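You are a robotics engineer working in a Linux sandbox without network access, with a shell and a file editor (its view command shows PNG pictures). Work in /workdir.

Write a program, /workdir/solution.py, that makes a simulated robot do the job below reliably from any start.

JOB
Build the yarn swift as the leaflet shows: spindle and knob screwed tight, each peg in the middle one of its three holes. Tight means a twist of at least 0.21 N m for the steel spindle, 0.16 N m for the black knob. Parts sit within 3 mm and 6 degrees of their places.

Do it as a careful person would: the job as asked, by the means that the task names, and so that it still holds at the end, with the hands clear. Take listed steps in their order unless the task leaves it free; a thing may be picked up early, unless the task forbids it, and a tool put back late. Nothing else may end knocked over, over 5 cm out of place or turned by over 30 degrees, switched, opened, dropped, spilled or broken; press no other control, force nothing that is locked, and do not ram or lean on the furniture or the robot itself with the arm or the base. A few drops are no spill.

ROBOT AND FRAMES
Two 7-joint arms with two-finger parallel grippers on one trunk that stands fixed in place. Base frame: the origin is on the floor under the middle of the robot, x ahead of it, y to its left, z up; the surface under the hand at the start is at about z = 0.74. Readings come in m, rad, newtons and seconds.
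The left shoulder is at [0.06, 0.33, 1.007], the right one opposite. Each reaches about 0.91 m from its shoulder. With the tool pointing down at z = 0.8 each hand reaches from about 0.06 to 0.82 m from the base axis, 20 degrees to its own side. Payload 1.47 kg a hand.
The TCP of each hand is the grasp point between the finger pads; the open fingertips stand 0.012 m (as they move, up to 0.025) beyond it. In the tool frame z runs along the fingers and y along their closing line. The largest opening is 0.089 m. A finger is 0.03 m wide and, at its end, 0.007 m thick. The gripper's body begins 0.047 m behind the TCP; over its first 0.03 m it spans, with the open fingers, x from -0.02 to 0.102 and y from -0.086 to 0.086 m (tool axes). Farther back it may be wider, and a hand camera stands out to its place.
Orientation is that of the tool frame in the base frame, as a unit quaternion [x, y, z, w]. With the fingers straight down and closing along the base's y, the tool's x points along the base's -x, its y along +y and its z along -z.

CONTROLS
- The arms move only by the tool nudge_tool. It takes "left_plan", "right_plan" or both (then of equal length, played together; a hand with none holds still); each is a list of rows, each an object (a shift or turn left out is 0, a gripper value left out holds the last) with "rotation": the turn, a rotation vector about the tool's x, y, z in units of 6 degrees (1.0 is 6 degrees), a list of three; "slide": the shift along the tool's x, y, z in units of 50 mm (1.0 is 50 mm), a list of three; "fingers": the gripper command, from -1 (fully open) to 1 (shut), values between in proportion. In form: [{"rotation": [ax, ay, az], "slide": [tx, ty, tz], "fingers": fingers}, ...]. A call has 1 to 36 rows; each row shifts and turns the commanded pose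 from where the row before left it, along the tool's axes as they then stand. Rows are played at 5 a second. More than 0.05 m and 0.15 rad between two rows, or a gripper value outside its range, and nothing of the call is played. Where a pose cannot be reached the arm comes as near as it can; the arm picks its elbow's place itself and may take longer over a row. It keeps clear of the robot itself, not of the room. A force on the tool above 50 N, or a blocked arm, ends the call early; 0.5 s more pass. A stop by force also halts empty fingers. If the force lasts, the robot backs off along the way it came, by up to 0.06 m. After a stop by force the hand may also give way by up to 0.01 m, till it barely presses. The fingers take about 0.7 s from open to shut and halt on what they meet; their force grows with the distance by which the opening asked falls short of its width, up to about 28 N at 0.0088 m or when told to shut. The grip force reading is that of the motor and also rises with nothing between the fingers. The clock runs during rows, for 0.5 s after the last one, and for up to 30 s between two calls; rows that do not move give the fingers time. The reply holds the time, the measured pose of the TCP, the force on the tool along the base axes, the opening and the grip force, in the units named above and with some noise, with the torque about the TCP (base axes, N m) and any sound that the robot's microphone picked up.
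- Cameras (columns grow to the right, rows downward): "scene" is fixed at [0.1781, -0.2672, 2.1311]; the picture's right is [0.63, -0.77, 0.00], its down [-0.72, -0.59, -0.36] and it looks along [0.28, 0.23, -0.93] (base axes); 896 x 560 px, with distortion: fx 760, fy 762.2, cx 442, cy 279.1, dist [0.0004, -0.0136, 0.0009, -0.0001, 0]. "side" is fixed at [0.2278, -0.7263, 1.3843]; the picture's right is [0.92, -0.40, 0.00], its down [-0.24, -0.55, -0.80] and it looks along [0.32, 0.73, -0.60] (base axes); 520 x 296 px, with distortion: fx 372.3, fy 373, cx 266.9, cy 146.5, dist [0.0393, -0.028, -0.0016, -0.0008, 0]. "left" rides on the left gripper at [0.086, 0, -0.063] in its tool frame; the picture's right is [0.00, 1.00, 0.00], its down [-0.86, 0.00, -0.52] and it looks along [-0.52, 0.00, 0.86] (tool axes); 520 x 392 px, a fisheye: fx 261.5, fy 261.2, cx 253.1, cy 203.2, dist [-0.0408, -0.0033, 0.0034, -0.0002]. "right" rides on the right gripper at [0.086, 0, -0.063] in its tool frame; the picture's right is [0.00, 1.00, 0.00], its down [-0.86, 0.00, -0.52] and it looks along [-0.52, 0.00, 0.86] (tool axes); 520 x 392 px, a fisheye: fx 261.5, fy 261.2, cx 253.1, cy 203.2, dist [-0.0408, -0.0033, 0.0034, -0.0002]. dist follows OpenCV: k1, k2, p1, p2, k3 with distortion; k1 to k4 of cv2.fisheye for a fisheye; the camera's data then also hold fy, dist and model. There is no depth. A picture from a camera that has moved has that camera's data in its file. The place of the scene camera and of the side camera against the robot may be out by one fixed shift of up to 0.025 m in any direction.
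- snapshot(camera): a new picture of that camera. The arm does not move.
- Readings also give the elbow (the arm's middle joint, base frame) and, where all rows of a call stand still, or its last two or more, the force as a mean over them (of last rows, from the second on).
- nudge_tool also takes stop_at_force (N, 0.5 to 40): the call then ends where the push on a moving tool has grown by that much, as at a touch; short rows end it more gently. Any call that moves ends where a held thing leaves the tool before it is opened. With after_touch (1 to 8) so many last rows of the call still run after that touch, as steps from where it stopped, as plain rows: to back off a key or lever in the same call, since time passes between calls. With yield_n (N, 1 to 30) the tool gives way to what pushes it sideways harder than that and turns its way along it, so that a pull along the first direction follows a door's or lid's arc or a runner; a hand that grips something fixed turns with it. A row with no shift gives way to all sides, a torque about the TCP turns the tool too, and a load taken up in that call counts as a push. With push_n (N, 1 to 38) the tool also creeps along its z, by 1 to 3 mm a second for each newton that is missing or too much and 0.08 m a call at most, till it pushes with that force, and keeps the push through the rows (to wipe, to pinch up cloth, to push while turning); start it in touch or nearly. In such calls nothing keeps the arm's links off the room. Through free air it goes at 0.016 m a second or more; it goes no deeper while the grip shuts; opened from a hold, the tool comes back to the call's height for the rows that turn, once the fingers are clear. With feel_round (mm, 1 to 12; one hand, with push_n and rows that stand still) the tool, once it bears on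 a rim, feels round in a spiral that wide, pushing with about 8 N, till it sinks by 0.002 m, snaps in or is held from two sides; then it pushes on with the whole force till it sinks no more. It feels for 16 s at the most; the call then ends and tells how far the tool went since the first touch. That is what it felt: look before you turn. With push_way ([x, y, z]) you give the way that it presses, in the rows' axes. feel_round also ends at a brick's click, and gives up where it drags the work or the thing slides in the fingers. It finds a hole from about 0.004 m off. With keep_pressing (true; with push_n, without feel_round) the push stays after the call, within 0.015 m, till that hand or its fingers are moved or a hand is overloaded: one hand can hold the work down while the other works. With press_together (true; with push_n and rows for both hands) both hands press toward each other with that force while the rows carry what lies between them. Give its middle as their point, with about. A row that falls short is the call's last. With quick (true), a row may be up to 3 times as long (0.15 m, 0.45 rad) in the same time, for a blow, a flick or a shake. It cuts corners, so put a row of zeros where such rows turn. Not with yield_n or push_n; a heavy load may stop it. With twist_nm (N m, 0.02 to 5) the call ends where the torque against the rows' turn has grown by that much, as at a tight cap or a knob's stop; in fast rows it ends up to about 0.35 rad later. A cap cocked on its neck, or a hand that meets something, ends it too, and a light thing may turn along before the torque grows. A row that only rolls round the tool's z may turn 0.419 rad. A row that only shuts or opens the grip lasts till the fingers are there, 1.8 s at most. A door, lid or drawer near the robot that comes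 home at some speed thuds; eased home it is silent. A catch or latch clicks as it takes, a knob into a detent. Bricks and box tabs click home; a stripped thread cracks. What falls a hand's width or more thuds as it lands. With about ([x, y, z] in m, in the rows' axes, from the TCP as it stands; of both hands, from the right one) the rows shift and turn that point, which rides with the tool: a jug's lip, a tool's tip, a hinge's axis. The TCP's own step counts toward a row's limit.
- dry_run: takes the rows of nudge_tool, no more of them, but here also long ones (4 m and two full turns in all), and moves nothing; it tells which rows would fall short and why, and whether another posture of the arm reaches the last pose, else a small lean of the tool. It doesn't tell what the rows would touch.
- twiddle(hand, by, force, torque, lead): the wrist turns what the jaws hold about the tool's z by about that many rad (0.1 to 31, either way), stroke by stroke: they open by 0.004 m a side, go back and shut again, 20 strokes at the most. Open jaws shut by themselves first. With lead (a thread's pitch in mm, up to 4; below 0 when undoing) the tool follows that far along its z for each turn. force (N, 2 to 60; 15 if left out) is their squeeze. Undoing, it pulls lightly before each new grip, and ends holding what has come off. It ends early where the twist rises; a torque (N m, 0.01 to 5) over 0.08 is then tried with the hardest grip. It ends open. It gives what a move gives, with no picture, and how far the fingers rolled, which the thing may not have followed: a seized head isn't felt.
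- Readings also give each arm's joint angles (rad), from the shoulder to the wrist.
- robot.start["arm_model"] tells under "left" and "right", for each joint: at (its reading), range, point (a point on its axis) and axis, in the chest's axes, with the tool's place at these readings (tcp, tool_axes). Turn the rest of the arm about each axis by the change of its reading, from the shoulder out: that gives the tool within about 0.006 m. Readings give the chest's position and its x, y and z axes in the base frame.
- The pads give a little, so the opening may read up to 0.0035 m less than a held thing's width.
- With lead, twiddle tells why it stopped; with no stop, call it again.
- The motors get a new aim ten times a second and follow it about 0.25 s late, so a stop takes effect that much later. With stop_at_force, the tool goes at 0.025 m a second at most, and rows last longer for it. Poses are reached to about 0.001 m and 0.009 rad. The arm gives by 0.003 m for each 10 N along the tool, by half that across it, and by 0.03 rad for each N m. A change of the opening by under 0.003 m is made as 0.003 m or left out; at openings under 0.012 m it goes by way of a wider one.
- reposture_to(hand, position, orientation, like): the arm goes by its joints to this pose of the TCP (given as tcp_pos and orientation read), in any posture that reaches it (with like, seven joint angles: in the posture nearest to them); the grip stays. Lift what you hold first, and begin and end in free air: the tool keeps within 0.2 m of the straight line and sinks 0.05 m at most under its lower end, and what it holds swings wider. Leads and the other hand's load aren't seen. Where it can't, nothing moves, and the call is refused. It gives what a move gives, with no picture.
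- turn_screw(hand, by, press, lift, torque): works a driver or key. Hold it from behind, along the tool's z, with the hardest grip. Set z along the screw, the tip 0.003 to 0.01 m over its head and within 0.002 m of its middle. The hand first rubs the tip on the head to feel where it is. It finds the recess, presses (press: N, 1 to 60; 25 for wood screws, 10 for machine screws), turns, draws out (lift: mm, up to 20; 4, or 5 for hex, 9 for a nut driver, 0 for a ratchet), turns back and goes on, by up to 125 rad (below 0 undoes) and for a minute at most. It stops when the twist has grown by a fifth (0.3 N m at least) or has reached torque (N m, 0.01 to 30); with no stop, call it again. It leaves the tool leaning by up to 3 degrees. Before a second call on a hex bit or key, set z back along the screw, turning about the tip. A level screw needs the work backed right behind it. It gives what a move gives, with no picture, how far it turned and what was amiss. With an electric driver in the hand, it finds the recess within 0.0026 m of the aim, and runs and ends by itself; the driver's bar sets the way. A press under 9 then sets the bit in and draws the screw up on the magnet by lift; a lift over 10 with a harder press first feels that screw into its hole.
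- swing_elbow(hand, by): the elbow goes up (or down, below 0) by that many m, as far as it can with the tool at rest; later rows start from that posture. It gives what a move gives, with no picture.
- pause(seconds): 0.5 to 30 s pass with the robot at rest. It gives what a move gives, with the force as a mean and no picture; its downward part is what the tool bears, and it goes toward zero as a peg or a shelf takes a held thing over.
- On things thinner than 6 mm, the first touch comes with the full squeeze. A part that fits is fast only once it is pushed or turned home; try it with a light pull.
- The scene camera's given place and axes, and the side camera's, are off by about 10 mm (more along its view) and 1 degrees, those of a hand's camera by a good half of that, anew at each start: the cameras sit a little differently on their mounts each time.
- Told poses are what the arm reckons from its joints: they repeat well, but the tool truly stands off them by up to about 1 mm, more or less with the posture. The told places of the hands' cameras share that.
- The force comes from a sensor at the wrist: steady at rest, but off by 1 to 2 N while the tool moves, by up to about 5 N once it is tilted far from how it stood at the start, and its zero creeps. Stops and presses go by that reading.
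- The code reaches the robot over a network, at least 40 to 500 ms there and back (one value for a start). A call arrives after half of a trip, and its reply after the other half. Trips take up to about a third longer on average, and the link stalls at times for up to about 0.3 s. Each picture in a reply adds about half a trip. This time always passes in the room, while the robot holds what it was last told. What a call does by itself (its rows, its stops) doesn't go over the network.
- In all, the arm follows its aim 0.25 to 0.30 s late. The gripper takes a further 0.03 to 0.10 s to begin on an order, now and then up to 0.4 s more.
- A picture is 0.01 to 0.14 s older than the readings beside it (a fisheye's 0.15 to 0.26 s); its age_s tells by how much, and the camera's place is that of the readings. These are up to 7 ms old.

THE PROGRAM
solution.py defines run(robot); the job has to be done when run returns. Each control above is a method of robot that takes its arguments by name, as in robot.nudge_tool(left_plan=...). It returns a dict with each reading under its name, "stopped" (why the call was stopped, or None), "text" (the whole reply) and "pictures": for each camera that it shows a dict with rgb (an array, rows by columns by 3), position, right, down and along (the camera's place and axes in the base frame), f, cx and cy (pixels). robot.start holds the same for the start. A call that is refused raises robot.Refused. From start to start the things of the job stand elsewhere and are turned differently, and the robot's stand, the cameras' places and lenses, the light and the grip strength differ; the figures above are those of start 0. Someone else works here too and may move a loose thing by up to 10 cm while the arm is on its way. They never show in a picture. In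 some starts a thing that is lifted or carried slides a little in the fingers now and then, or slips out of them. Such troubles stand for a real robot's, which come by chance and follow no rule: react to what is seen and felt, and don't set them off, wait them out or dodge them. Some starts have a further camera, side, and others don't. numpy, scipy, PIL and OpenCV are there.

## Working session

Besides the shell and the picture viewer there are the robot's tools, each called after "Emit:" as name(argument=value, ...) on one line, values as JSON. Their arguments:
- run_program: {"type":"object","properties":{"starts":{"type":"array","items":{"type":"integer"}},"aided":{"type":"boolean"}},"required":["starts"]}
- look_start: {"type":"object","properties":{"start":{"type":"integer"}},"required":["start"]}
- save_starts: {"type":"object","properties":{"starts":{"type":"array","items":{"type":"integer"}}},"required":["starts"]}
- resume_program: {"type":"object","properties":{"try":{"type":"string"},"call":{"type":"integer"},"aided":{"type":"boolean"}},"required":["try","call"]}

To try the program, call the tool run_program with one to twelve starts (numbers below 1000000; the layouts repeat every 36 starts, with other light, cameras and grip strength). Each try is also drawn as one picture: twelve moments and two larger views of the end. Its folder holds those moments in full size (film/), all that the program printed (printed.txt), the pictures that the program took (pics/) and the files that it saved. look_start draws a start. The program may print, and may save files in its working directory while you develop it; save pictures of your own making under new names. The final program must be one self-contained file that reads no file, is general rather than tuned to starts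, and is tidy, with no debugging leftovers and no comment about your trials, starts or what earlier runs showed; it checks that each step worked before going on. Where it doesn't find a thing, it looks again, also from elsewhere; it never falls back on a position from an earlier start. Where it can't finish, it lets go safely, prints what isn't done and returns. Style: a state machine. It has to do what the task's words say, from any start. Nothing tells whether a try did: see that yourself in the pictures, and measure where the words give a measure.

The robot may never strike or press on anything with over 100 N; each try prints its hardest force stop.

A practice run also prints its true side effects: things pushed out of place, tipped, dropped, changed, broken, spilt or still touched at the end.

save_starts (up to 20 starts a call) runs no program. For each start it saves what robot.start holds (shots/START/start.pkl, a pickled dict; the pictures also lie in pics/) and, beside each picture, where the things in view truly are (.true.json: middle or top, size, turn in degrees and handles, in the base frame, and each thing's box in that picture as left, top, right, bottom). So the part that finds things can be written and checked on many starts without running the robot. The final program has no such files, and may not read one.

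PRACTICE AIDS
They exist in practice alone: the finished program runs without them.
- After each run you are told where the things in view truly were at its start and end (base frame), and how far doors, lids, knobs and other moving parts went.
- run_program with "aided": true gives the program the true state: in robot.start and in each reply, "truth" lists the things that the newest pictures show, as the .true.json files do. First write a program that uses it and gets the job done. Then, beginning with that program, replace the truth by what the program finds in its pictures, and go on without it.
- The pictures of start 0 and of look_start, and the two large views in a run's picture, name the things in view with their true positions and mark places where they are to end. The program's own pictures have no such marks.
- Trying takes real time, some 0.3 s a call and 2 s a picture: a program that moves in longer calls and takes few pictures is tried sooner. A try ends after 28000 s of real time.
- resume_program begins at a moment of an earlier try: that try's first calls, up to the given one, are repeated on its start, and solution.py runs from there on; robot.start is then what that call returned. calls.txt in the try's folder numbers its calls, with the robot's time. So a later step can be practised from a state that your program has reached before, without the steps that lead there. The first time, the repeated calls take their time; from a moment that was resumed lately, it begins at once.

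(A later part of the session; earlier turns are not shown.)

```bash
cd /workdir; cat src/f_skills.py
```

```text
# ---------------------------------------------------------------------------------------------
# Skills
# ---------------------------------------------------------------------------------------------

# Camera places, headings and tilts for the left hand; the right hand's are their mirror images.
SURVEY = (((0.68, 0.30, 1.11), 180, -22), ((0.55, 0.14, 1.07), -90, -15),
          ((0.55, 0.06, 1.07), 90, -15), ((0.50, 0.22, 1.05), 25, -10))
PARK = np.array([0.38, 0.44, 1.03])
TOUCH = 3.0
PEG_PUSH = 9.0
SAG = 0.5 * MM
PECKS = np.array([(-0.3, 0), (-1.2, 0), (0.8, 0), (-0.3, 1), (-0.3, -1), (-2.1, 0), (1.7, 0),
                  (-1.2, 1), (-1.2, -1), (0.8, 1), (0.8, -1)]) * 1.2 * MM
PALM = 47 * MM
STROKE_END = 150 * DEG
TIGHTENING_STROKE = 0.8
SNUG, AMPLE_TWIST, HARDEST_TWIST = 0.13, 0.235, 0.36
GIVE = 0.3 * MM
PRESSES = ((12, 0.6 * MM), (22, 0.6 * MM), (32, 2.5 * MM), (38, 0.0))
ROTOR = ("beech arm", "walnut arm", "peg 1", "peg 2", "peg 3", "peg 4")


@dataclass
class Load:
    """A part in a hand. The body's pose is in the tool frame; hanging: the upward force read as it hangs free."""
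    body: Body
    grip: Grip
    hanging: float = 0.0


class Hands:
    """Moves, looks, grips and releases, and keeps the scene up to date."""

    def __init__(self, robot):
        self.rig, self.scene = Rig(robot), Scene()
        self.loads, self.anchors, self.parked = {}, {}, set()
        self.openings = dict.fromkeys(HANDS, WIDEST)
        self.attempt, self.failures = None, Counter()

    def carried(self):
        return {hand: load.body.at(self.rig.pose(hand) @ load.body.pose) for hand, load in self.loads.items()}

    def planner(self, hand=None, targets=(), extra=()):
        """A planner for one hand, which minds the other, or for either. targets: loose parts or step names."""
        bodies = self.scene.bodies(but=targets) + list(extra)
        if hand and OTHER[hand] not in self.parked:
            bodies += [self.rig.gripper(OTHER[hand])] + [body for owner, body in self.carried().items() if owner != hand]
        built = self.scene.swift.bodies() if self.scene.swift else {}
        targets = [built.get(target, target) for target in targets if target in built or isinstance(target, Body)]
        return Planner(self.rig.arms, np.vstack([self.scene.clutter] + [body.skin() for body in bodies]), targets, self.failures)

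    def outline_points(self, hand, opening=0.0):
        points = gripper(max(self.rig.opening(hand), opening)).skin
        return np.vstack([points, self.loads[hand].body.skin()]) if hand in self.loads else points

    def travel(self, hand, goal, opening=None, rest=0):
        """Goes over everything to the goal, and sets the fingers on the way."""
        rig, start = self.rig, self.rig.pose(hand)
        low = hand in self.loads and not self.scene.missing(list(self.carried().values()))
        floor = TABLE + (0.04 if low else 0.12) * (norm((goal - start)[:2, 3]) > 0.06)
        rows = rig.rows(hand, self.planner(hand).route(hand, start, goal, self.outline_points(hand, opening or 0.0), floor))
        if opening is not None:
            rows.insert(len(rows) // 2, {**STILL, **fingers_row(opening)})
            self.openings[hand] = opening
        self.parked.discard(hand)
        rig.play(hand, rows + [STILL] * rest)
        if not rig.is_at(hand, goal, 6 * MM, 3 * DEG):
            note("travel fell short", hand, (goal - rig.pose(hand))[:3, 3] * 1000, rig.readings[f"{hand}_joint angles"])  #DEV
            here, there = (rig.arms[hand].drawn_in(moved(tool, max(PARK[2] - tool[2, 3], 0) * UP)) for tool in (rig.pose(hand), goal))
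            rig.move(hand, here)
            rig.reposture(hand, self.parking(hand))
            rig.reposture(hand, there)
            rig.move(hand, goal, rest=3)
            if not rig.is_at(hand, goal, 6 * MM, 3 * DEG):
                raise Mishap(f"the {hand} hand did not get to its goal")

    def parking(self, hand):
        return self.rig.arms[hand].upright(PARK * [1, SIDE[hand], 1])

    def park(self, hand):
        if hand not in self.parked:
            self.travel(hand, self.parking(hand))
            if self.rig.has_drifted(hand):
                self.rig.reposture(hand, self.parking(hand))
            self.parked.add(hand)

    def survey(self):
        """Views of the whole table from both hands, which start and end empty and parked."""
        rig, views = self.rig, []
        for hand in HANDS:
            rig.set_fingers(hand, WIDEST)
            self.parked.discard(hand)
            for place, heading, tilt in SURVEY:
                tool = pointing_down(SIDE[hand] * heading * DEG, tilt * DEG)
                rig.reposture(hand, moved(tool, np.array(place) * [1, SIDE[hand], 1] - apply(tool, rig.mounts[hand][:3, 3])))
                rig.call("pause", seconds=0.5)
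                views.append(rig.look(hand))
            rig.reposture(hand, self.parking(hand))
            self.parked.add(hand)
        return views

    def look_at(self, place, count):
        """Views of a place from different sides. A hand with a load looks past it, so as not to carry it far."""
        views, hands, opening = [], list(self.loads) or HANDS, None if self.loads else WIDEST
        for _ in range(count):
            headings = [attitude_of(view.tool)[0] for view in views]
            hand, tool = self.planner().viewpoint(place, hands, self.outline_points(hands[0], opening or 0.0), headings)
            self.park(OTHER[hand])
            self.travel(hand, tool, opening, rest=3)
            views.append(self.rig.look(hand, self.carried().values()))
        return views

    def sight_part(self, body, view):
        """Refits a loose part, or the block that it stands in, and gives the part's pose."""
        scene = self.scene
        seen = scene.fixtures["block"] if body in scene.socketed else body
        match = fit(seen, [view], scene.bodies(), LYING, reaches=(5, 4, 3, 3) if seen.kind == "spindle" else (8, 5, 3, 3))
        truth_note(self.rig, match.body)  #DEV
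        note("sight", seen.kind, (match.body.place - seen.place) * 1000, match.share, match.count)  #DEV
        if not match:
            scene.remove(seen)
            raise Mishap(f"the {seen.kind} is not where it was")
        scene.move(seen, match.body.pose)
        return body.pose

    def sight_swift(self, views):
        swift = self.scene.swift
        before = swift.centre  #DEV
        swift.lost = not swift.locate(views, self.scene.around_swift() + list(self.carried().values()))
        note("swift", (swift.centre - before) * 1000, np.degrees(list(swift.yaws.values())))  #DEV
        if swift.lost:
            raise Mishap("the swift is not where it was")

    def fit_slid(self, hand, views):
        """The best fit of the part in the hand, from wherever it may have slid or tipped between the pads."""
        tool, load = views[0].grippers[HANDS.index(hand)].pose, self.loads[hand].body
        down = unit(tool[2, 1] * tool[:3, 1] - UP)
        axes = np.c_[np.cross(tool[:3, 1], down), tool[:3, 1], down]
        spread = (0.3, 0.2, 4, 0.2, 3, 0.2) if len(views) == 1 else (4, 0.5, 4, 0.5, 4, 0.5)
        guesses = [load.at(moved(tool @ turn(y=tip * DEG), drop * MM * down) @ load.pose)
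                   for drop in (0, 4, 8, 13, 18) for tip in ((0, -6, 6, -14, 14) if load.shape.radius > 0.03 else (0,))]
        return max((fit(guess, views, self.scene.bodies(), spread, axes, (6, 4, 3, 3)) for guess in guesses),
                   key=lambda slid: slid.merit - 0.5 * norm(rotation_between(tool @ load.pose, slid.body.pose)))

    def sight_load(self, hand, views, may_have_slid=True):
        """Refits the part in the hand to a view from that hand, or to one from each. Gives the match."""
        tool, load = views[0].grippers[HANDS.index(hand)].pose, self.loads[hand].body
        spread = (0.8, 0.2, 0.1, 0.2, 0.4, 0.2) if len(views) == 1 else (1, 0.4, 1, 0.4, 1.5, 0.4)
        match = fit(load.at(tool @ load.pose), views, self.scene.bodies(), spread, tool[:3, :3], (5, 4, 3, 3))
        if may_have_slid and match.share < 0.9:
            slid = self.fit_slid(hand, views)
            note("slid?", match.share, match.count, match.shown, slid.share, slid.count, slid.shown)  #DEV
            if slid and slid.share > match.share + 1.2 / np.sqrt(slid.shown):
                match = slid
        held = load.at(tool @ load.pose)  #DEV
        truth_note(self.rig, match.body)  #DEV
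        note("load", len(views), (match.body.middle - held.middle) @ tool[:3, :3] * 1000, np.degrees(rotation_between(held.pose, match.body.pose)), match.share, match.count)  #DEV
        if match:
            load.pose = inverse(tool) @ match.body.pose
        return match

    def shut(self, hand, width):
        self.rig.set_fingers(hand, 0.0)
        note("grip", self.rig.opening(hand) * 1000, self.rig.readings[f"{hand}_grip_force"], self.rig.force(hand))  #DEV
        self.check_grip(hand, width)

    def check_grip(self, hand, width):
        if not -4.5 * MM < self.rig.opening(hand) - width < 3.2 * MM:
            raise Mishap("the fingers did not close on the part")

    def reach(self, stance, part_pose, sight):
        """Looks from above and goes down around a part. sight(view) gives the part's pose; so does this."""
        rig, hand, tool = self.rig, stance.hand, stance.tool(part_pose)
        self.attempt = hand, stance.grip
        hover = max(HOVER, self.planner(hand).bare.rise(apply(tool, gripper(stance.opening).skin)) + 0.016)
        self.travel(hand, rig.arms[hand].drawn_in(moved(tool, hover * UP)), stance.opening, rest=3)
        part_pose = sight(rig.look(hand))
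        tool = stance.tool(part_pose)
        above = rig.arms[hand].drawn_in(moved(tool, hover * UP))
        if rig.play(hand, rig.rows(hand, [above] + straight(above, tool, 5 * MM)) + [STILL] * 2, stop_at_force=4):
            raise Mishap("the hand touched something on its way down")
        if not rig.is_at(hand, tool, 0.8 * MM, 1 * DEG):
            rig.move(hand, tool, rest=2)
        if not rig.is_at(hand, tool, 3 * MM, 3 * DEG):
            raise Mishap(f"the {hand} hand did not get down to the part")
        return part_pose

    def release(self, hand, opening=None, way=0.06 * UP):
        """Opens, unless told otherwise as wide as the hand came, and draws back."""
        rig = self.rig
        self.loads.pop(hand, None)
        self.anchors.pop(hand, None)
        path = straight(rig.pose(hand), moved(rig.pose(hand), way), 0.015)
        rig.play(hand, [fingers_row(opening or self.openings[hand])] + rig.rows(hand, path) + [STILL] * 3)

    def back_off(self, hand):
        """Rises clear of the work. Only a part that comes along freely stays in the hand."""
        rig = self.rig
        if hand in self.loads and rig.opening(hand) > self.loads[hand].grip.width - 4.5 * MM:
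            rise = self.planner(hand).bare.rise(apply(rig.pose(hand), self.outline_points(hand)), 2)
            if not rig.move(hand, moved(rig.pose(hand), max(rise + 0.01, 0.0) * UP), 4 * MM, stop_at_force=6):
                return
        self.release(hand)

    def take_up(self, stance, body, part_pose):
        """Notes a part as held; the fingers have centred it."""
        x, _, z = (inverse(self.rig.pose(stance.hand)) @ stance.tool(part_pose))[:3, 3]
        self.loads[stance.hand] = Load(body.at(shift(x, 0, z) @ inverse(stance.grip.tool)), stance.grip)

    def pick(self, body, stance):
        hand = stance.hand
        self.park(OTHER[hand])
        part_pose = self.reach(stance, body.pose, lambda view: self.sight_part(body, view))
        self.scene.remove(body)
        self.shut(hand, stance.grip.width)
        self.take_up(stance, body, part_pose)
        self.rig.move(hand, moved(self.rig.pose(hand), 0.03 * UP), 0.008)

    def hand_over(self, transfer):
        rig, giver, receiver = self.rig, transfer.take.hand, transfer.receiver
        self.travel(giver, transfer.meeting @ inverse(self.loads[giver].body.pose))
        self.travel(receiver.hand, receiver.tool(transfer.meeting) @ shift(z=-STANDOFF), receiver.opening, rest=3)
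        self.sight_load(giver, [rig.look(hand) for hand in HANDS])
        held = self.carried()[giver]
        tool = receiver.tool(held.pose)
        standoff = tool @ shift(z=-STANDOFF)
        path = straight(rig.pose(receiver.hand), standoff, 5 * MM) + straight(standoff, tool, 5 * MM)
        try:
            if rig.play(receiver.hand, rig.rows(receiver.hand, path) + [STILL] * 2, stop_at_force=4):
                raise Mishap("the hand touched the part that it was to take over")
            rig.move_exactly(receiver.hand, tool)
            self.shut(receiver.hand, receiver.grip.width)
        except Mishap:
            self.release(receiver.hand, way=(standoff - rig.pose(receiver.hand))[:3, 3])
            raise
        self.take_up(receiver, held, held.pose)
        self.release(giver, self.loads[giver].grip.width + 0.016, -STANDOFF * rig.pose(giver)[:3, 2])
        self.sight_load(receiver.hand, [rig.look(hand) for hand in HANDS])
        self.park(giver)

    def steady(self):
        """Takes a hand that holds the swift back to its pose; it gives way at each touch of the other."""
        for hand, anchor in self.anchors.items():
            if not self.rig.is_at(hand, anchor, 0.7 * MM, 1 * DEG):
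                self.rig.move(hand, anchor, 2 * MM, rest=1)

    def lower(self, hand, goal, rim=0.0, force=TOUCH):
        """Sinks until the load bears, slowly past a rim so high over the goal. Gives how high it stops."""
        self.steady()
        heights = [(self.rig.pose(hand) - goal)[2, 3]]
        while heights[-1] > -(4 + 0.65 * force) * MM:
            near = min(abs(heights[-1] - rim), abs(heights[-1])) < 8 * MM
            heights.append(heights[-1] - (1.5 if near else 5) * MM)
        self.rig.play(hand, self.rig.rows(hand, [moved(goal, height * UP) for height in heights]), stop_at_force=force)
        return (self.rig.pose(hand) - goal)[2, 3]

    def put_down(self, stance, part_pose):
        """Sets the load on the table; gives it as it lies there."""
        hand, goal = stance.hand, part_pose @ stance.variant
        load = self.loads[hand]
        self.travel(hand, moved(goal @ inverse(load.body.pose), 0.045 * UP), rest=3)
        self.sight_load(hand, [self.rig.look(hand)])
        tool = goal @ inverse(load.body.pose)
        self.rig.move(hand, moved(tool, 0.04 * UP))
        gap = self.lower(hand, tool)
        note("put", gap * 1000)  #DEV
        if not -5.5 * MM < gap < 9 * MM:
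            self.scene.avoid(load.body.at(goal))
            raise Mishap(f"the {load.body.kind} does not come to rest on the table there")
        self.release(hand, stance.opening)
        return load.body.at(part_pose @ stance.variant)

    def aim(self, step, view):
        """The step's seat, by the part that takes it as this view shows it."""
        self.sight_swift([view])
        swift, others = self.scene.swift, self.scene.bodies(but=[step.on]) + list(self.carried().values())
        base = swift.bodies()[step.on]
        match = fit(base, [view], others, (0.8, 0.8, 0, 0, 0, 0.5 if step.on in BARS else 0), reaches=(3, 3, 3))
        truth_note(self.rig, match.body)  #DEV
        note("aim", step.on, (match.body.place - base.place) * 1000, match.share, match.count)  #DEV
        return (match.body.pose @ inverse(base.pose) if match else np.eye(4)) @ swift.seat(step)

    def line_up(self, hand, step, variant):
        """Looks at the load and at what takes it. Gives the view and the load's pose at home."""
        rig, load = self.rig, self.loads[hand]
        aside = shift(y=0.04 if step.kind in ARMS else 0.0)
        lookout = self.scene.swift.seat(step) @ variant @ aside @ inverse(load.body.pose)
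        self.travel(hand, moved(lookout, (step.entry - step.home + 0.025) * UP), rest=3)
        load.hanging, view = rig.force(hand)[2], rig.look(hand)
        if self.sight_load(hand, [view]).refuted:
            raise Mishap(f"the {step.kind} is askew in the fingers")
        return view, self.aim(step, view) @ variant

    def peck(self, hand, goal, rim, aside, afresh):
        """Sinks the load toward its goal from just over a rim. Gives how high it stops."""
        rig, tool = self.rig, goal @ inverse(self.loads[hand].body.pose)
        tool = moved(tool, tool[:3, :2] @ aside * [1, 1, 0])
        if afresh:
            rig.move(hand, moved(tool, (rim + 18 * MM) * UP))
            rig.move_exactly(hand, moved(tool, (rim + 7 * MM) * UP))
        else:
            rig.move(hand, moved(rig.pose(hand), ((tool - rig.pose(hand))[2, 3] + rim + 4 * MM) * UP))
        gap = self.lower(hand, tool, rim)
        note("gap", gap * 1000, rig.force(hand))  #DEV
        if gap < -5 * MM:
            raise Mishap("it meets nothing at its place")
        return gap

    def gauge(self, hand, view, early):
        """Corrects the load by a touch on a rim that came so much too early. Gives the correction."""
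        if not 1.5 * MM < abs(early) < 9 * MM:
            return 0.0
        load = self.loads[hand].body
        load.pose = moved(load.pose, -early * view.tool[2, :3])
        note("gauge", early * 1000)  #DEV
        self.sight_load(hand, [view], may_have_slid=False)
        return early

    def let_in(self, hand, step, variant):
        """Lowers the load into or over what takes it; where it meets a rim, it tries again a little aside."""
        view, seat = self.line_up(hand, step, variant)
        goal, rim = moved(seat, step.drive * UP), step.entry - step.home - step.drive
        slack = 9 * MM if step.kind in ("spacer", "ring", "beech arm") else 3.5 * MM
        gap = self.peck(hand, goal, rim, PECKS[0], True)
        if gap < slack:
            return
        correction = self.gauge(hand, view, gap + SAG - rim)
        gap -= correction
        for k, aside in enumerate(PECKS[0 if correction else 1:]):
            gap = self.peck(hand, goal, gap, aside, correction and k == 0)
            if gap < slack:
                return
        raise Mishap("it does not go home")

    def stand_peg(self, hand, step, variant):
        """Feels the arm beside the hole, finds the hole by light touches and pushes the peg in so far that it stands."""
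        view, seat = self.line_up(hand, step, variant)
        face = self.peck(hand, moved(seat, 11 * MM * self.scene.swift.seat(step)[:3, 0]), step.drive, PECKS[0], True)
        face -= self.gauge(hand, view, face + SAG - step.drive)
        for k, aside in enumerate(PECKS):
            gap = self.peck(hand, seat, face, aside, k == 0)
            if gap < face - 1.4 * MM:
                gap = self.lower(hand, moved(self.rig.pose(hand), -gap * UP), gap, PEG_PUSH)
                note("push", gap * 1000, self.rig.force(hand))  #DEV
                if gap < face - 3.5 * MM:
                    return
        raise Mishap("it does not find its hole")

    def press(self, hand, seat):
        """Takes a peg that stands in its hole by the neck and pushes it home with the palm. Gives the gap that is left.

        The other hand bears down on the arm's far end in step, so that the arm stays level.
        """
        rig, arm, holder = self.rig, self.rig.arms[hand], OTHER[hand]
        home = arm.upright(seat[:3, 3] + (2 * SHAPES["peg"].middle[2] - PALM) * UP, arm.twist(rig.pose(hand)))

        def feel(expected):
            over = moved(home, (expected + 8 * MM) * UP)
            rig.play(hand, [fingers_row(0.026)] + rig.rows(hand, straight(rig.pose(hand), over, 5 * MM)))
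            return self.lower(hand, home, expected)

        gap = feel(0.012)
        note("touch", gap * 1000)  #DEV
        for force, good in PRESSES:
            rig.set_fingers(hand, 0.0)
            rig.shift_both({hand: home[:3, 3] - force * GIVE * UP, holder: self.anchors[holder][:3, 3] - 0.6 * force * GIVE * UP},
                           1.5 * MM, stop_at_force=40)
            note("press", force, (rig.pose(hand) - home)[:3, 3] * 1000, (rig.pose(holder) - self.anchors[holder])[2, 3] * 1000, rig.force(hand), rig.force(holder))  #DEV
            pressed = (rig.pose(hand) - home)[2, 3] + 1.3 * MM
            gap = min(feel(pressed), pressed)
            note("touch", gap * 1000)  #DEV
            if gap < good:
                break
        return gap

    def has_caught(self, hand, load, height):
        """Whether the knob has sunk onto its thread since the hand was at that height, or else holds against a light pull."""
        rig, now = self.rig, self.rig.pose(hand)
        if now[2, 3] < height - 1.5 * MM:
            return True
        caught = (rig.move(hand, moved(now, 8 * MM * UP), 0.7 * MM, rest=2, stop_at_force=1.8)
                  or rig.force(hand)[2] < load.hanging - 1.0)
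        note("pull", caught, (rig.pose(hand) - now)[2, 3] * 1000, rig.force(hand)[2] - load.hanging)  #DEV
        if caught:
            rig.move(hand, moved(now, 1 * MM * UP), 1.5 * MM)
        return caught

    def screw_in(self, hand, step):
        """Runs the load down its thread, stroke by stroke, until it bears."""
        rig, arm, swift = self.rig, self.rig.arms[hand], self.scene.swift
        held, load, gap = self.carried()[hand], self.loads.pop(hand), swift.fitted[step]
        start, height = held.pose @ load.grip.tool, rig.pose(hand)[2, 3]
        needed, turned = gap / PITCH * 2 * np.pi + 1.0, arm.twist(start) + STROKE_END
        self.turn_about(hand, held.place, -turned, ROW_TURN, push_n=3, twist_nm=SNUG)
        note("stroke", turned, (rig.pose(hand) - start)[:3, 3] * 1000, rig.force(hand))  #DEV
        if step.kind == "knob" and not self.has_caught(hand, load, height):
            self.loads[hand] = load
            del swift.fitted[step]
            raise Mishap("its thread has not caught")
        while True:
            swift.add(step, max(1 - turned / needed, 0) * gap)
            regrip = arm.upright(start[:3, 3] + (swift.fitted[step] - gap) * UP, arm.twist(rig.pose(hand)))
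            rig.play(hand, [fingers_row(load.grip.width + 0.012)] + rig.rows(hand, straight(rig.pose(hand), regrip, 5 * MM))
                     + rig.roll_rows(arm.twist(regrip) - STROKE_END) + [STILL, fingers_row(0.0)])
            self.check_grip(hand, load.grip.width)
            angle = min(arm.twist(rig.pose(hand)) + STROKE_END, max(needed - turned, 0.5))
            seated = rig.play(hand, rig.roll_rows(angle), push_n=3, twist_nm=SNUG)
            turned += angle
            note("stroke", turned, (rig.pose(hand) - start)[:3, 3] * 1000, rig.force(hand), rig.readings[f"{hand}_moment"][2], seated)  #DEV
            if seated or turned > needed - 0.5:
                swift.add(step)
                return

    def reach_swift(self, stance, name):
        """Goes down around a fitted part, and gives its pose."""
        def sight(view):
            self.sight_swift([view])
            return self.scene.swift.bodies()[name].pose

        return self.reach(stance, self.scene.swift.bodies()[name].pose, sight)

    def hold_swift(self, stance, name):
        self.reach_swift(stance, name)
        self.shut(stance.hand, stance.grip.width)
        self.anchors[stance.hand] = self.rig.pose(stance.hand)

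    def tighten(self, stance, step):
        """Turns a screw on, stroke by stroke, until two strokes end with a twist to spare. Gives the lesser of the best two."""
        rig, hand, twists = self.rig, stance.hand, [0.0, 0.0]
        self.reach_swift(stance, step.name)
        centre, start = self.scene.swift.centre, rig.pose(hand)
        zero = rig.torque(hand, centre)
        for _ in range(16):
            self.shut(hand, stance.grip.width)
            if self.turn_about(hand, centre, -TIGHTENING_STROKE, 0.04, twist_nm=HARDEST_TWIST):
                twists.append(0.8 * HARDEST_TWIST)
            else:
                twists.append(rig.torque(hand, centre) - zero)
            note("torque", twists[-1], zero, np.degrees(norm(rotation_between(start, rig.pose(hand)))), yaw_note(rig, hand))  #DEV
            if sorted(twists)[-2] > AMPLE_TWIST:
                break
            rig.play(hand, [fingers_row(stance.opening)] + rig.rows(hand, straight(rig.pose(hand), start, 5 * MM)) + [STILL])
        self.release(hand)
        return sorted(twists)[-2]

    def turn_about(self, hand, centre, angle, step, **options):
        """Turns the tool about the upright line through centre, at the height of the TCP."""
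        tool, count = self.rig.pose(hand), int(abs(angle) / step) + 1
        about = apply(inverse(tool), np.r_[centre[:2], tool[2, 3]])
        rows = [{"rotation": (UP @ tool[:3, :3] * angle / count / (6 * DEG)).tolist()}] * count
        return self.rig.play(hand, rows, about=about.tolist(), **options)
```

```bash
cd /workdir; cat src/c_arms.py
```

```text
# ---------------------------------------------------------------------------------------------
# The arms
# ---------------------------------------------------------------------------------------------

ROW_SHIFT, ROW_TURN, ROW_ROLL = 0.05, 0.14, 0.41
WRIST, WRIST_CRANK, ARM_LENGTH = np.array([0, 0, -0.247]), 0.076, 0.645
STILL = {"slide": [0.0, 0.0, 0.0]}


class Mishap(Exception):
    """A step did not go as planned. place: where to look for the trouble, if not under the hands."""

    def __init__(self, text, place=None):
        super().__init__(text)
        self.place = place


def attitude_of(tool):
    """The tool's heading, and the rotation vector that swings it away from pointing straight down."""
    swing = unit(np.cross(-UP, tool[:3, 2])) * np.arccos(np.clip(-tool[2, 2], -1, 1))
    return bearing(-(turn(*-swing) @ tool)[:3, 0]), swing


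class Arm:
    """One arm's kinematics. Its twist is the last joint's share of the tool's heading."""

    def __init__(self, start, hand):
        model = start["arm_model"][hand]
        chest = pose(np.array(start["chest axes"]).T, start["chest position"])
        self.side = SIDE[hand]
        self.zero, self.limits = np.array(model["at"]), np.array(model["range"])
        self.pivots = apply(chest, model["point"])
        self.axes = unit(np.array(model["axis"]) @ chest[:3, :3].T)
        self.home = chest @ pose(np.array(model["tool_axes"]).T, model["tcp"])

    def azimuth(self, place):
        return bearing(place - self.pivots[0])

    def twist(self, tool):
        return wrap(attitude_of(tool)[0] - self.azimuth(tool[:3, 3]) - np.pi)

    def upright(self, place, twist=0.0):
        """The pose at this place that points straight down."""
        return moved(pointing_down(self.azimuth(place) + np.pi + twist), place)

    def strain(self, tool):
        """A cost for how awkward the pose is."""
        tilt = np.pi - lean(tool)
        if tilt > 95 * DEG or self.side * tool[1, 3] < -0.22 or (twist := abs(self.twist(tool))) > 155 * DEG:
            return np.inf
        wrist = norm((apply(tool, WRIST) - self.pivots[0])[:2])
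        return (twist / (100 * DEG)) ** 4 + (tilt / (45 * DEG)) ** 2 + 2 * wrist + 40 * max(wrist - 0.66, 0)

    def drawn_in(self, tool):
        """The pose, brought toward the shoulder if the arm is too short for it."""
        way = apply(tool, WRIST) - self.pivots[0]
        excess = np.hypot(norm(np.cross(way, tool[:3, 2])) - WRIST_CRANK, way @ tool[:3, 2]) - ARM_LENGTH
        return moved(tool, -1.1 * max(excess, 0) * unit(way * [1, 1, 0]))

    def span(self, tool):
        """Points on the way from the shoulder to the wrist, seen from above."""
        return np.linspace(self.pivots[0], apply(tool, WRIST), 24)[:, :2]

    def forward(self, angles):
        """The tool's pose, and each joint's pivot and axis."""
        chain, pivots, axes = np.eye(4), [], []
        for pivot, axis, angle in zip(self.pivots, self.axes, angles - self.zero):
            pivots.append(apply(chain, pivot))
            axes.append(chain[:3, :3] @ axis)
            step = turn(*axis * angle)
            step[:3, 3] = pivot - step[:3, :3] @ pivot
            chain = chain @ step
        return chain @ self.home, np.array(pivots), np.array(axes)

    def solve(self, goal):
        """Joint angles with the elbow up that reach the pose with room to spare, or None."""
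        angles = np.array([-self.side * self.azimuth(goal[:3, 3]), 0.3, 0, 1.6, 0, 1.2, self.side * self.twist(goal)])
        low, high = self.limits[:, 0] + [0.1, 0.1, 0.1, 0.4, 0.1, 0.1, 0.2], self.limits[:, 1] - 0.2
        for _ in range(30):
            tool, pivots, axes = self.forward(angles)
            error = np.r_[(goal - tool)[:3, 3], 0.3 * cv2.Rodrigues(goal[:3, :3] @ tool[:3, :3].T)[0].ravel()]
            if norm(error) < 1 * MM:
                return angles
            slopes = np.vstack([np.cross(axes, tool[:3, 3] - pivots).T, 0.3 * axes.T])
            step = slopes.T @ np.linalg.solve(slopes @ slopes.T + 4e-4 * np.eye(6), error)
            angles = np.clip(angles + step * min(1, 0.4 / np.abs(step).max()), low, high)
        return None

    def reaches(self, *poses):
        return all(np.isfinite(self.strain(tool)) and self.solve(tool) is not None for tool in poses)


def straight(start, goal, step):
    """Poses on the straight way to the goal, a row apart."""
    way, rotation = (goal - start)[:3, 3], rotation_between(start, goal)
    count = int(max(norm(way) / step, norm(rotation) / ROW_TURN)) + 1
    return [moved(start @ turn(*rotation * k / count), way * k / count) for k in range(1, count + 1)]


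def arc(start, centre, angle, step=ROW_TURN):
    """Poses that turn about the upright line through centre, a row apart."""
    count = int(abs(angle) / step) + 1
    return [turned_about(start, centre, angle * k / count) for k in range(1, count + 1)]


def fingers_row(opening):
    return {"fingers": float(np.clip(1 - 2 * opening / WIDEST, -1, 1))}


class Rig:
    """The robot's controls in terms of poses, and its latest readings."""

    def __init__(self, robot):
        self.robot, self.readings = robot, robot.start
        self.arms = {hand: Arm(robot.start, hand) for hand in HANDS}
        self.mounts = {hand: told_mount(robot.start["pictures"][hand], self.pose(hand)) for hand in HANDS}

    def pose(self, hand):
        return pose(Rotation.from_quat(self.readings[f"{hand}_orientation"]).as_matrix(), self.readings[f"{hand}_tcp_pos"])

    def opening(self, hand):
        return self.readings[f"{hand}_gripper_width"]

    def force(self, hand):
        return np.array(self.readings[f"{hand}_contact_force"])

    def torque(self, hand, centre):
        """The torque on the tool about the upright line through centre."""
        return self.readings[f"{hand}_moment"][2] + np.cross(self.pose(hand)[:3, 3] - centre, self.force(hand))[2]

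    def has_drifted(self, hand):
        """Whether the arm's posture is far from the usual one for its pose."""
        usual = self.arms[hand].solve(self.pose(hand))
        return usual is not None and np.abs(usual - self.readings[f"{hand}_joint angles"]).max() > 0.8

    def gripper(self, hand):
        return Body("gripper", gripper(self.opening(hand)), self.pose(hand))

    def call(self, control, **arguments):
        """Runs a control. True if it stopped at the force or torque that was asked for."""
        try:
            self.readings = getattr(self.robot, control)(**arguments)
        except self.robot.Refused as refusal:
            raise Mishap(f"{control} was refused: {refusal}") from refusal
        stopped = self.readings["stopped"]
        if stopped and "asked" not in stopped:
            raise Mishap(stopped)
        return bool(stopped)

    def play(self, hand, rows, **options):
        return any(self.call("nudge_tool", **{f"{hand}_plan": rows[first:first + 36]}, **options)
                   for first in range(0, len(rows), 36))

    def rows(self, hand, path):
        """The rows that take the tool through the poses, one for each unless it is too far."""
        start = self.pose(hand)
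        path = [step for a, b in itertools.pairwise([start] + path) for step in straight(a, b, 0.048)]
        return [{"slide": ((inverse(a) @ b)[:3, 3] / ROW_SHIFT).tolist(),
                 "rotation": (rotation_between(a, b) / (6 * DEG)).tolist()}
                for a, b in itertools.pairwise([start] + path)]

    def move(self, hand, goal, step=0.03, rest=0, **options):
        """Goes straight to the goal and rests there for so many rows."""
        return self.play(hand, self.rows(hand, straight(self.pose(hand), goal, step)) + [STILL] * rest, **options)

    def shift_both(self, places, step, **options):
        """Shifts both hands together, each to its place."""
        ways = {hand: places[hand] - self.pose(hand)[:3, 3] for hand in HANDS}
        shares = np.linspace(0, 1, int(max(map(norm, ways.values())) / step) + 2)[1:]
        return self.call("nudge_tool", **options, **{
            f"{hand}_plan": self.rows(hand, [moved(self.pose(hand), share * way) for share in shares]) + [STILL] * 2
            for hand, way in ways.items()})

    def is_at(self, hand, goal, distance, angle):
        now = self.pose(hand)
        return norm((goal - now)[:3, 3]) < distance and norm(rotation_between(now, goal)) < angle

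    def move_exactly(self, hand, goal):
        for _ in range(3):
            self.move(hand, goal, 0.02, rest=2)
            if self.is_at(hand, goal, 0.45 * MM, 0.4 * DEG):
                break

    def reposture(self, hand, goal):
        angles = self.arms[hand].solve(goal)
        if angles is None:
            raise Mishap(f"the {hand} arm cannot reach its goal")
        self.call("reposture_to", hand=hand, position=goal[:3, 3].tolist(), like=angles.tolist(),
                  orientation=Rotation.from_matrix(goal[:3, :3]).as_quat().tolist())

    def set_fingers(self, hand, opening):
        self.play(hand, [fingers_row(opening)])

    def roll_rows(self, angle):
        count = int(abs(angle) / ROW_ROLL) + 1
        return [{"rotation": [0.0, 0.0, float(angle / count / (6 * DEG))]}] * count

    def look(self, hand, covers=()):
        """A view from a hand that has come to rest. covers: what else is in the picture and to be left out."""
        picture = self.robot.snapshot(camera=hand)["pictures"][hand]
        return View(picture, hand, self.mounts[hand], [*map(self.gripper, HANDS), *covers])
```

```bash
cd /workdir; cat tmp/tq.py; cat tmp/tq2.py; python3 tmp/tq2.py 2>&1 | head -70; grep -n "COLLAR_HOLDS\|FOOT_HOLDS" src/d_plan.py; sed -n 1,90p src/d_plan.py
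```

```text
import sys,re,glob,numpy as np
for d in sorted(glob.glob('/workdir/runs/03[136]_*')):
    cur=None; rounds=[]
    for l in open(d+'/notes.txt'):
        w=l.split()
        if len(w)>3 and w[1].startswith('t='):
            cur={'g':[],'t':[],'y':[],'n':w[0]} if w[2]=='TIGHTEN' and w[3]=='spindle' else None
            if cur: rounds.append(cur)
            if w[2]=='TIGHTEN' and w[3]=='knob': cur={'g':[],'t':[],'y':[],'n':'K'}; rounds.append(cur)
        elif cur and w[1]=='grip': cur['g'].append((float(w[2]),float(w[3])))
        elif cur and w[1]=='torque':
            cur['t'].append((float(w[2]),float(w[4])))
            m=dict(re.findall(r'(\w+)=(-?\d+)',l))
            if 'spin' in m and 'foot' in m: cur['y'].append((int(m['spin'])-int(m['foot']))%360)
    for r in rounds:
        if r['t']:
            g=np.array(r['g'][1:]); t=np.array(r['t'])
            print(d[-11:],r['n'],'w %.1f F %.1f'%tuple(g.mean(0)),'n',len(t),'mean %.2f max %.2f stops %d'%(t[:,0].mean(),t[:,0].max(),(t[:,1]<43).sum()),r['y'],end=' | ' if r['n']!='K' else '\n') if r['n']!='K' else print('K',r['y'])
import sys,re,glob,numpy as np
for d in sorted(glob.glob('/workdir/runs/03[13]_*')):
    out=[];stage=None
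    for l in open(d+'/notes.txt'):
        w=l.split()
        if len(w)>3 and w[1].startswith('t='): stage=w[3] if w[2]=='TIGHTEN' else None
        elif stage and w[1]=='torque':
            m={k:int(v) for k,v in re.findall(r'(\w+)=(-?\d+)',l)}
            if 'spin' in m and 'foot' in m:
                s=(m['spin']-m['foot'])%360
                if stage=='spindle': s0=s; out=['S %s'%w[2]]
                else: out.append('%s(%2d°) sp %3d kn %3d'%(w[2],float(w[4]),(s0-s+90)%360-90,(m['spin']-m['knob'])%360))
    print(d[-11:],' | '.join(out))
031_start18 S 0.29 | 0.29(42°) sp  10 kn 179 | 0.29( 7°) sp  11 kn 179
031_start19 S 0.29 | 0.17(45°) sp  26 kn  80 | 0.29(37°) sp  43 kn  90 | 0.29( 2°) sp  45 kn  90
031_start20 S 0.29 | 0.24(45°) sp  30 kn 321 | 0.29(22°) sp  41 kn 322
031_start23 S 0.25 | 0.16(45°) sp  20 kn 292 | 0.29(24°) sp  28 kn 298 | 0.29(29°) sp  32 kn 298
031_start24 S 0.29 | 0.29(28°) sp   8 kn  58 | 0.29(13°) sp   8 kn  59
031_start26 S 0.29 | 0.29( 2°) sp   0 kn 169 | 0.29( 1°) sp   1 kn 168
031_start27 S 0.29 | 0.21(45°) sp  29 kn 277 | 0.29(30°) sp  42 kn 284 | 0.29( 4°) sp  46 kn 285
031_start28 S 0.29
031_start29 
031_start30 S 0.25 | 0.19(45°) sp  28 kn 217 | 0.29(21°) sp  37 kn 222 | 0.29(25°) sp  41 kn 222
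031_start32 S 0.29 | 0.26(45°) sp  35 kn 222 | 0.29( 7°) sp  42 kn 222
031_start35 
033_start28 S 0.29 | 0.29(26°) sp   8 kn  84 | 0.29(19°) sp   9 kn  83
033_start29 S 0.29 | 0.18(45°) sp  32 kn  92 | 0.29(12°) sp  42 kn  94 | 0.29(11°) sp  44 kn  93
033_start35 S 0.29 | 0.21(45°) sp  35 kn   6 | 0.29(15°) sp  41 kn   6 | 0.29(19°) sp  44 kn   5
033_start36 S 0.29 | 0.29(30°) sp  10 kn  69 | 0.29( 1°) sp  12 kn  70
033_start39 S 0.29 | 0.23(45°) sp  30 kn   2 | 0.29(31°) sp  43 kn   9 | 0.29( 1°) sp  45 kn   9
033_start43 S 0.24 | 0.29(37°) sp   7 kn 305 | 0.29( 1°) sp   8 kn 305
033_start47 S 0.29 | 0.21(45°) sp  31 kn 101 | 0.29(17°) sp  42 kn 106 | 0.29(20°) sp  44 kn 106
033_start48 S 0.29 | 0.29(42°) sp   7 kn 321 | 0.29( 7°) sp   8 kn 321
033_start58 S 0.29 | 0.18(45°) sp  28 kn  23 | 0.29(34°) sp  43 kn  31 | 0.29( 3°) sp  46 kn  32
033_start61 S 0.29 | 0.18(45°) sp  39 kn  77 | 0.29( 3°) sp  42 kn  77 | 0.29( 2°) sp  46 kn  76
033_start67 
033_start69 S 0.29 | 0.29(30°) sp  10 kn  20 | 0.29( 0°) sp  12 kn  21
70:FOOT_HOLDS = bar_grips(SHAPES["beech foot"], ((84, 0),), (-25, -33, -41, -50)) + \
74:COLLAR_HOLDS = [pinch(29.5, (0, 0, 28), -40, -8, 1.5), pinch(29.5, (0, 0, 28), -33, -8, 1.5, cost=0.5)]


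# ---------------------------------------------------------------------------------------------
# Ways to hold the parts
# ---------------------------------------------------------------------------------------------

ARMS, FEET = ("beech arm", "walnut arm"), ("beech foot", "walnut foot")
BARS = ARMS + FEET


@dataclass(eq=False)
class Grip:
    """The tool's pose in a part's frame. mounts: whether the part can be fitted while held so."""
    tool: np.ndarray
    width: float
    cost: float
    mounts: bool


def pinch(width, point, tilt=0, aside=0, depth=0, frame=np.eye(4), cost=0.0, mounts=False):
    """A grip (mm, degrees) with a point of the part depth behind the fingertips and aside from their middle."""
    tool = frame @ moved(pointing_down(0, tilt * DEG), np.array(point) * MM)
    return Grip(tool @ shift(-aside * MM, 0, depth * MM - fingertip(width * MM)), width * MM, cost, mounts)


def bar_grips(shape, places, tilts, rolls=(0,)):
    """Grips across a bar's +x half, tilted along it and rolled about it.

    places: distances from its middle, below zero with the camera outside, and their costs.
    """
    grips = []
    for (place, cost), tilt, roll in itertools.product(places, tilts, rolls):
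        slant = abs(wrap(roll, 90))
        width, height = np.ptp(shape.corners, axis=0)[[2, 1] if round(roll / 90) % 2 else [1, 2]] / MM
        low = 2.5 + 15 * abs(np.sin(tilt * DEG)) + (width / 2 + 13) * np.sin(slant * DEG) - height / 2
        frame = shift(*shape.middle) @ turn(z=np.pi * (place < 0)) @ turn(x=roll * DEG)
        grips.append(pinch(width + slant / 8, (place, 0, low), tilt, frame=frame, mounts=roll == 0,
                           cost=cost + abs(tilt) / 40 + slant / 2))
    return grips


def drum_grips(width, height, mounts):
    """Grips across a round part from all slants, firm ones and ones that keep clear of the table."""
    return [pinch(width, (0, 0, height), tilt, aside, depth, mounts=mounts,
                  cost=cost + abs(np.sin(tilt * DEG)) + abs(aside) / 15)
            for tilt in range(-180, 180, 12) for aside in (-9, 0, 9) for depth, cost in ((0.5, 3.5), (2.5, 1.4), (6, 0.5))]


BAR_PLACES = ((42, 0), (-42, 0.8), (70, 2.5), (-70, 3.3))
LEANING_GRIPS = {kind: bar_grips(SHAPES[kind], BAR_PLACES, (0, 15, -15), (9, -9, 16, -16)) for kind in BARS}
GRIPS = {kind: bar_grips(SHAPES[kind], BAR_PLACES, (0, 15, -15, 30), (0, 90, -90, 180)) for kind in BARS}
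GRIPS.update({
    "spacer": [pinch(27, (0, 0, 12), mounts=True)] + drum_grips(27, 16, True),
    "ring": [pinch(26.5, (0, 0, 1.5), mounts=True)] + drum_grips(26.5, 4.5, True),
    "knob": [pinch(30, (0, 0, 6), mounts=True)] + drum_grips(30, 13, False),
    "spindle": [pinch(8, (0, 0, 75), mounts=True), pinch(8, (0, 0, 84), cost=1.5, mounts=True),
                *(pinch(29.5, (0, 0, 29), side * tilt, 0, 6, cost=abs(tilt - 90) / 40)
                  for side in (-1, 1) for tilt in (70, 90, 110, 125)),
                *(pinch(16, (0, 0, radius), 0, aside, frame=shift(z=29 * MM) @ turn(x=np.pi / 2), cost=radius / 4 + abs(aside) / 12)
                  for radius in (7, 9) for aside in (-8, 0, 8)),
                *(pinch(8, (0, 0, place), side * tilt, 0, depth, cost=1 + abs(place - 35) / 30 + abs(tilt - 98) / 30)
                  for side in (-1, 1) for place, tilt, depth in (
                      (3, 98, 10), (3, 120, 9), (58, 98, 6), (68, 98, 5), (80, 98, 4), (95, 98, 3),
                      (57, 80, 4), (57, 68, 2), (72, 80, 2.5), (72, 68, 0)))],
    "peg": [pinch(14, (0, 0, 35), mounts=True), pinch(14, (0, 0, 44), cost=2.0, mounts=True),
            *(pinch(14, (0, 0, place), side * (90 + tilt), 0, depth, cost=place / 30 + abs(tilt) / 15)
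              for side in (-1, 1) for place in (20, 50, 75)
              for tilt, depth in ((0, 4), (20, 1), (-20, 1), (35, -3), (-35, -3)))],
})
FOOT_HOLDS = bar_grips(SHAPES["beech foot"], ((84, 0),), (-25, -33, -41, -50)) + \
    bar_grips(SHAPES["beech foot"], ((-84, 0.3),), (20, 33))
ARM_HOLDS = bar_grips(SHAPES["beech arm"], ((147, 0),), (0, -15, -30)) + \
    bar_grips(SHAPES["beech arm"], ((-147, 0.3),), (0, 15, 30))
COLLAR_HOLDS = [pinch(29.5, (0, 0, 28), -40, -8, 1.5), pinch(29.5, (0, 0, 28), -33, -8, 1.5, cost=0.5)]


@lru_cache(maxsize=None)
def symmetries(kind, step=15):
    """The turns, in a part's frame, that leave it looking the same."""
    if kind in BARS:
        return [np.eye(4), turn(z=np.pi)]
    middle = SHAPES[kind].middle
    flips = [np.eye(4), shift(*middle) @ turn(y=np.pi) @ shift(*-middle)][:2 if kind in ("spacer", "ring") else 1]
    return [flip @ turn(z=angle * DEG) for flip in flips for angle in range(0, 360, step)]


# ---------------------------------------------------------------------------------------------
# Planning
# ---------------------------------------------------------------------------------------------
```

```bash
cd /workdir; for r in 033_start29 033_start35 033_start39 033_start36 033_start48 033_start61; do echo == $r; awk '/t=/{p=0} /t=.* (SCREW|TIGHTEN) spindle/{p=1} p' runs/$r/notes.txt | grep -v "^.*truth\|swift\|aim" | cut -c1-220; done
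```

```text
== 033_start29
90 t=202 SCREW spindle
   91 stroke 4.74 [0.58 1.1 -0.94] [0.30 0.0 0.40]
   92 pull True 0.00 0.10
   95 stroke 9.98 [1.1 -0.38 -1.2] [1.3 0.80 2.6] 0.04 False
   97 stroke 15.22 [-1.0 0.22 -4.8] [-0.20 -0.60 2.9] 0.02 False
   99 stroke 20.46 [0.18 -0.08 -5.0] [-0.10 -0.70 3.0] 0.03 False
   101 stroke 25.70 [0.68 -0.28 -6.4] [1.4 -0.50 2.3] -0.01 False
   103 stroke 30.95 [-0.02 0.72 -7.7] [-1.0 -1.6 4.4] 0.03 False
   105 stroke 36.19 [0.18 -1.1 -8.1] [0.80 -0.30 2.2] -0.02 False
107 t=266 TIGHTEN spindle
   107 tighten plan 3.95 34
   111 cross beech foot 0.94 176 185
   114 grip 38.10 27.80 [-0.20 -0.30 -0.50]
   116 cross beech foot 0.98 112 114
   119 grip 28.90 28.20 [0.60 0.40 -0.60]
== 033_start35
107 t=254 SCREW spindle
   108 stroke 4.58 [-2.0 -2.7 -0.87] [0.50 0.10 -0.20]
   109 pull True 0.00 0.10
   112 stroke 9.81 [0.52 0.12 -0.97] [0.70 -0.90 2.9] 0.00 False
   114 stroke 15.06 [0.12 0.32 -4.5] [1.7 0.70 2.5] -0.01 False
   116 stroke 20.30 [-0.28 -0.28 -5.1] [0.0 -0.20 3.4] 0.01 False
   118 stroke 25.53 [-0.48 0.22 -6.5] [0.70 -0.30 3.1] 0.02 False
   120 stroke 30.78 [0.22 -0.28 -7.0] [1.0 -0.40 3.3] 0.02 False
   122 stroke 36.02 [0.12 0.62 -8.0] [0.80 -0.10 3.0] 0.08 False
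124 t=322 TIGHTEN spindle
   124 tighten plan 3.79 30
   127 cross beech foot 0.94 184 188
   130 grip 38.20 27.80 [-0.30 -0.70 0.40]
   132 cross beech foot 0.99 131 132
   134 grip 28.80 27.90 [0.20 0.40 0.10]
== 033_start39
93 t=242 SCREW spindle
   94 stroke 4.56 [0.11 0.86 -2.0] [-0.70 -0.60 2.5]
   95 pull True -0.10 -0.30
   98 stroke 9.80 [1.6 -0.04 -0.81] [-0.20 -0.60 3.2] 0.03 False
   100 stroke 15.04 [-1.7 0.36 -4.9] [-1.4 -0.50 2.8] 0.03 False
   102 stroke 20.28 [1.5 -0.14 -5.5] [0.10 -0.70 3.6] 0.02 False
   104 stroke 25.52 [-0.99 0.96 -7.2] [-1.6 -0.50 3.1] 0.03 False
   106 stroke 30.76 [0.71 -0.74 -7.2] [-1.2 -1.2 4.4] 0.02 False
   108 stroke 36.01 [0.01 0.56 -8.7] [0.0 1.1 3.4] 0.04 False
110 t=311 TIGHTEN spindle
   110 tighten plan 4.04 29
   114 cross beech foot 0.99 187 188
   116 grip 38.20 28.20 [1.0 -0.50 0.0]
   118 cross beech foot 1.00 123 123
   121 grip 29.20 27.80 [0.80 0.10 2.0]
== 033_start36
92 t=215 SCREW spindle
   93 stroke 4.70 [-0.84 -0.23 -0.83] [-0.90 0.0 2.8]
   94 pull True 0.00 0.50
   97 stroke 9.94 [0.86 -0.83 -1.0] [1.5 0.40 2.3] 0.02 False
   99 stroke 15.18 [-1.1 0.97 -5.2] [-1.9 0.20 2.9] 0.01 False
   101 stroke 20.43 [0.96 -0.63 -5.6] [1.3 0.0 2.6] 0.02 False
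   103 stroke 25.66 [-0.64 0.17 -6.0] [-0.60 -0.20 2.8] 0.02 False
   105 stroke 30.90 [1.1 0.07 -7.1] [1.4 1.5 3.2] -0.01 False
   107 stroke 36.15 [-0.74 0.47 -8.8] [-1.0 1.4 2.3] 0.03 False
109 t=282 TIGHTEN spindle
   109 tighten plan 3.97 34
   113 cross beech foot 0.89 208 225
   115 grip 38.00 27.30 [-0.30 1.0 0.80]
   117 cross beech foot 0.99 121 122
   120 grip 29.00 28.00 [-1.3 -0.30 -0.80]
== 033_start48
69 t=154 SCREW spindle
   70 stroke 4.50 [0.10 0.29 -1.7] [-0.30 0.20 2.4]
   71 pull True 0.00 0.00
   74 stroke 9.74 [0.30 0.19 -0.85] [0.60 -0.20 1.7] -0.04 False
   76 stroke 14.98 [-0.20 -0.61 -4.4] [0.30 0.10 2.4] -0.01 False
   78 stroke 20.22 [0.30 0.09 -6.0] [-1.3 1.0 2.5] 0.03 False
   80 stroke 25.46 [-0.60 0.39 -6.6] [-0.80 1.4 3.5] 0.03 False
   82 stroke 30.70 [-0.40 -0.71 -6.7] [1.1 -0.30 1.0] 0.03 False
   84 stroke 35.94 [0.70 0.19 -8.1] [0.40 0.10 2.3] 0.03 False
86 t=222 TIGHTEN spindle
   86 tighten plan 4.08 32
   89 cross beech foot 0.97 166 169
   92 grip 38.10 27.60 [-0.70 0.60 1.5]
   94 cross beech foot 0.98 130 133
   96 grip 28.80 28.30 [1.0 -0.60 3.2]
== 033_start61
126 t=297 SCREW spindle
   127 stroke 4.68 [0.66 1.2 -1.8] [-0.90 0.20 2.2]
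   128 pull True 0.10 -1.70
   131 stroke 9.91 [-0.74 0.37 -1.3] [-0.80 0.40 2.5] 0.03 False
   133 stroke 15.16 [0.36 -1.0 -4.3] [-1.6 -0.80 3.7] 0.02 False
   135 stroke 20.40 [-0.54 1.1 -6.0] [-1.6 -0.40 2.7] 0.02 False
   137 stroke 25.64 [0.36 -0.63 -6.7] [0.0 -0.70 1.8] 0.02 False
   139 stroke 30.88 [0.36 0.17 -7.7] [-1.1 -0.90 2.6] 0.03 False
   141 stroke 36.12 [-0.44 -0.03 -8.9] [-0.60 -0.40 2.0] 0.02 False
143 t=361 TIGHTEN spindle
   143 tighten plan 4.06 29
   147 cross beech foot 1.00 188 188
   150 grip 38.10 27.90 [-0.30 -0.10 0.50]
   152 cross beech foot 1.00 112 112
   155 grip 28.70 27.90 [0.40 -2.5 0.70]
```

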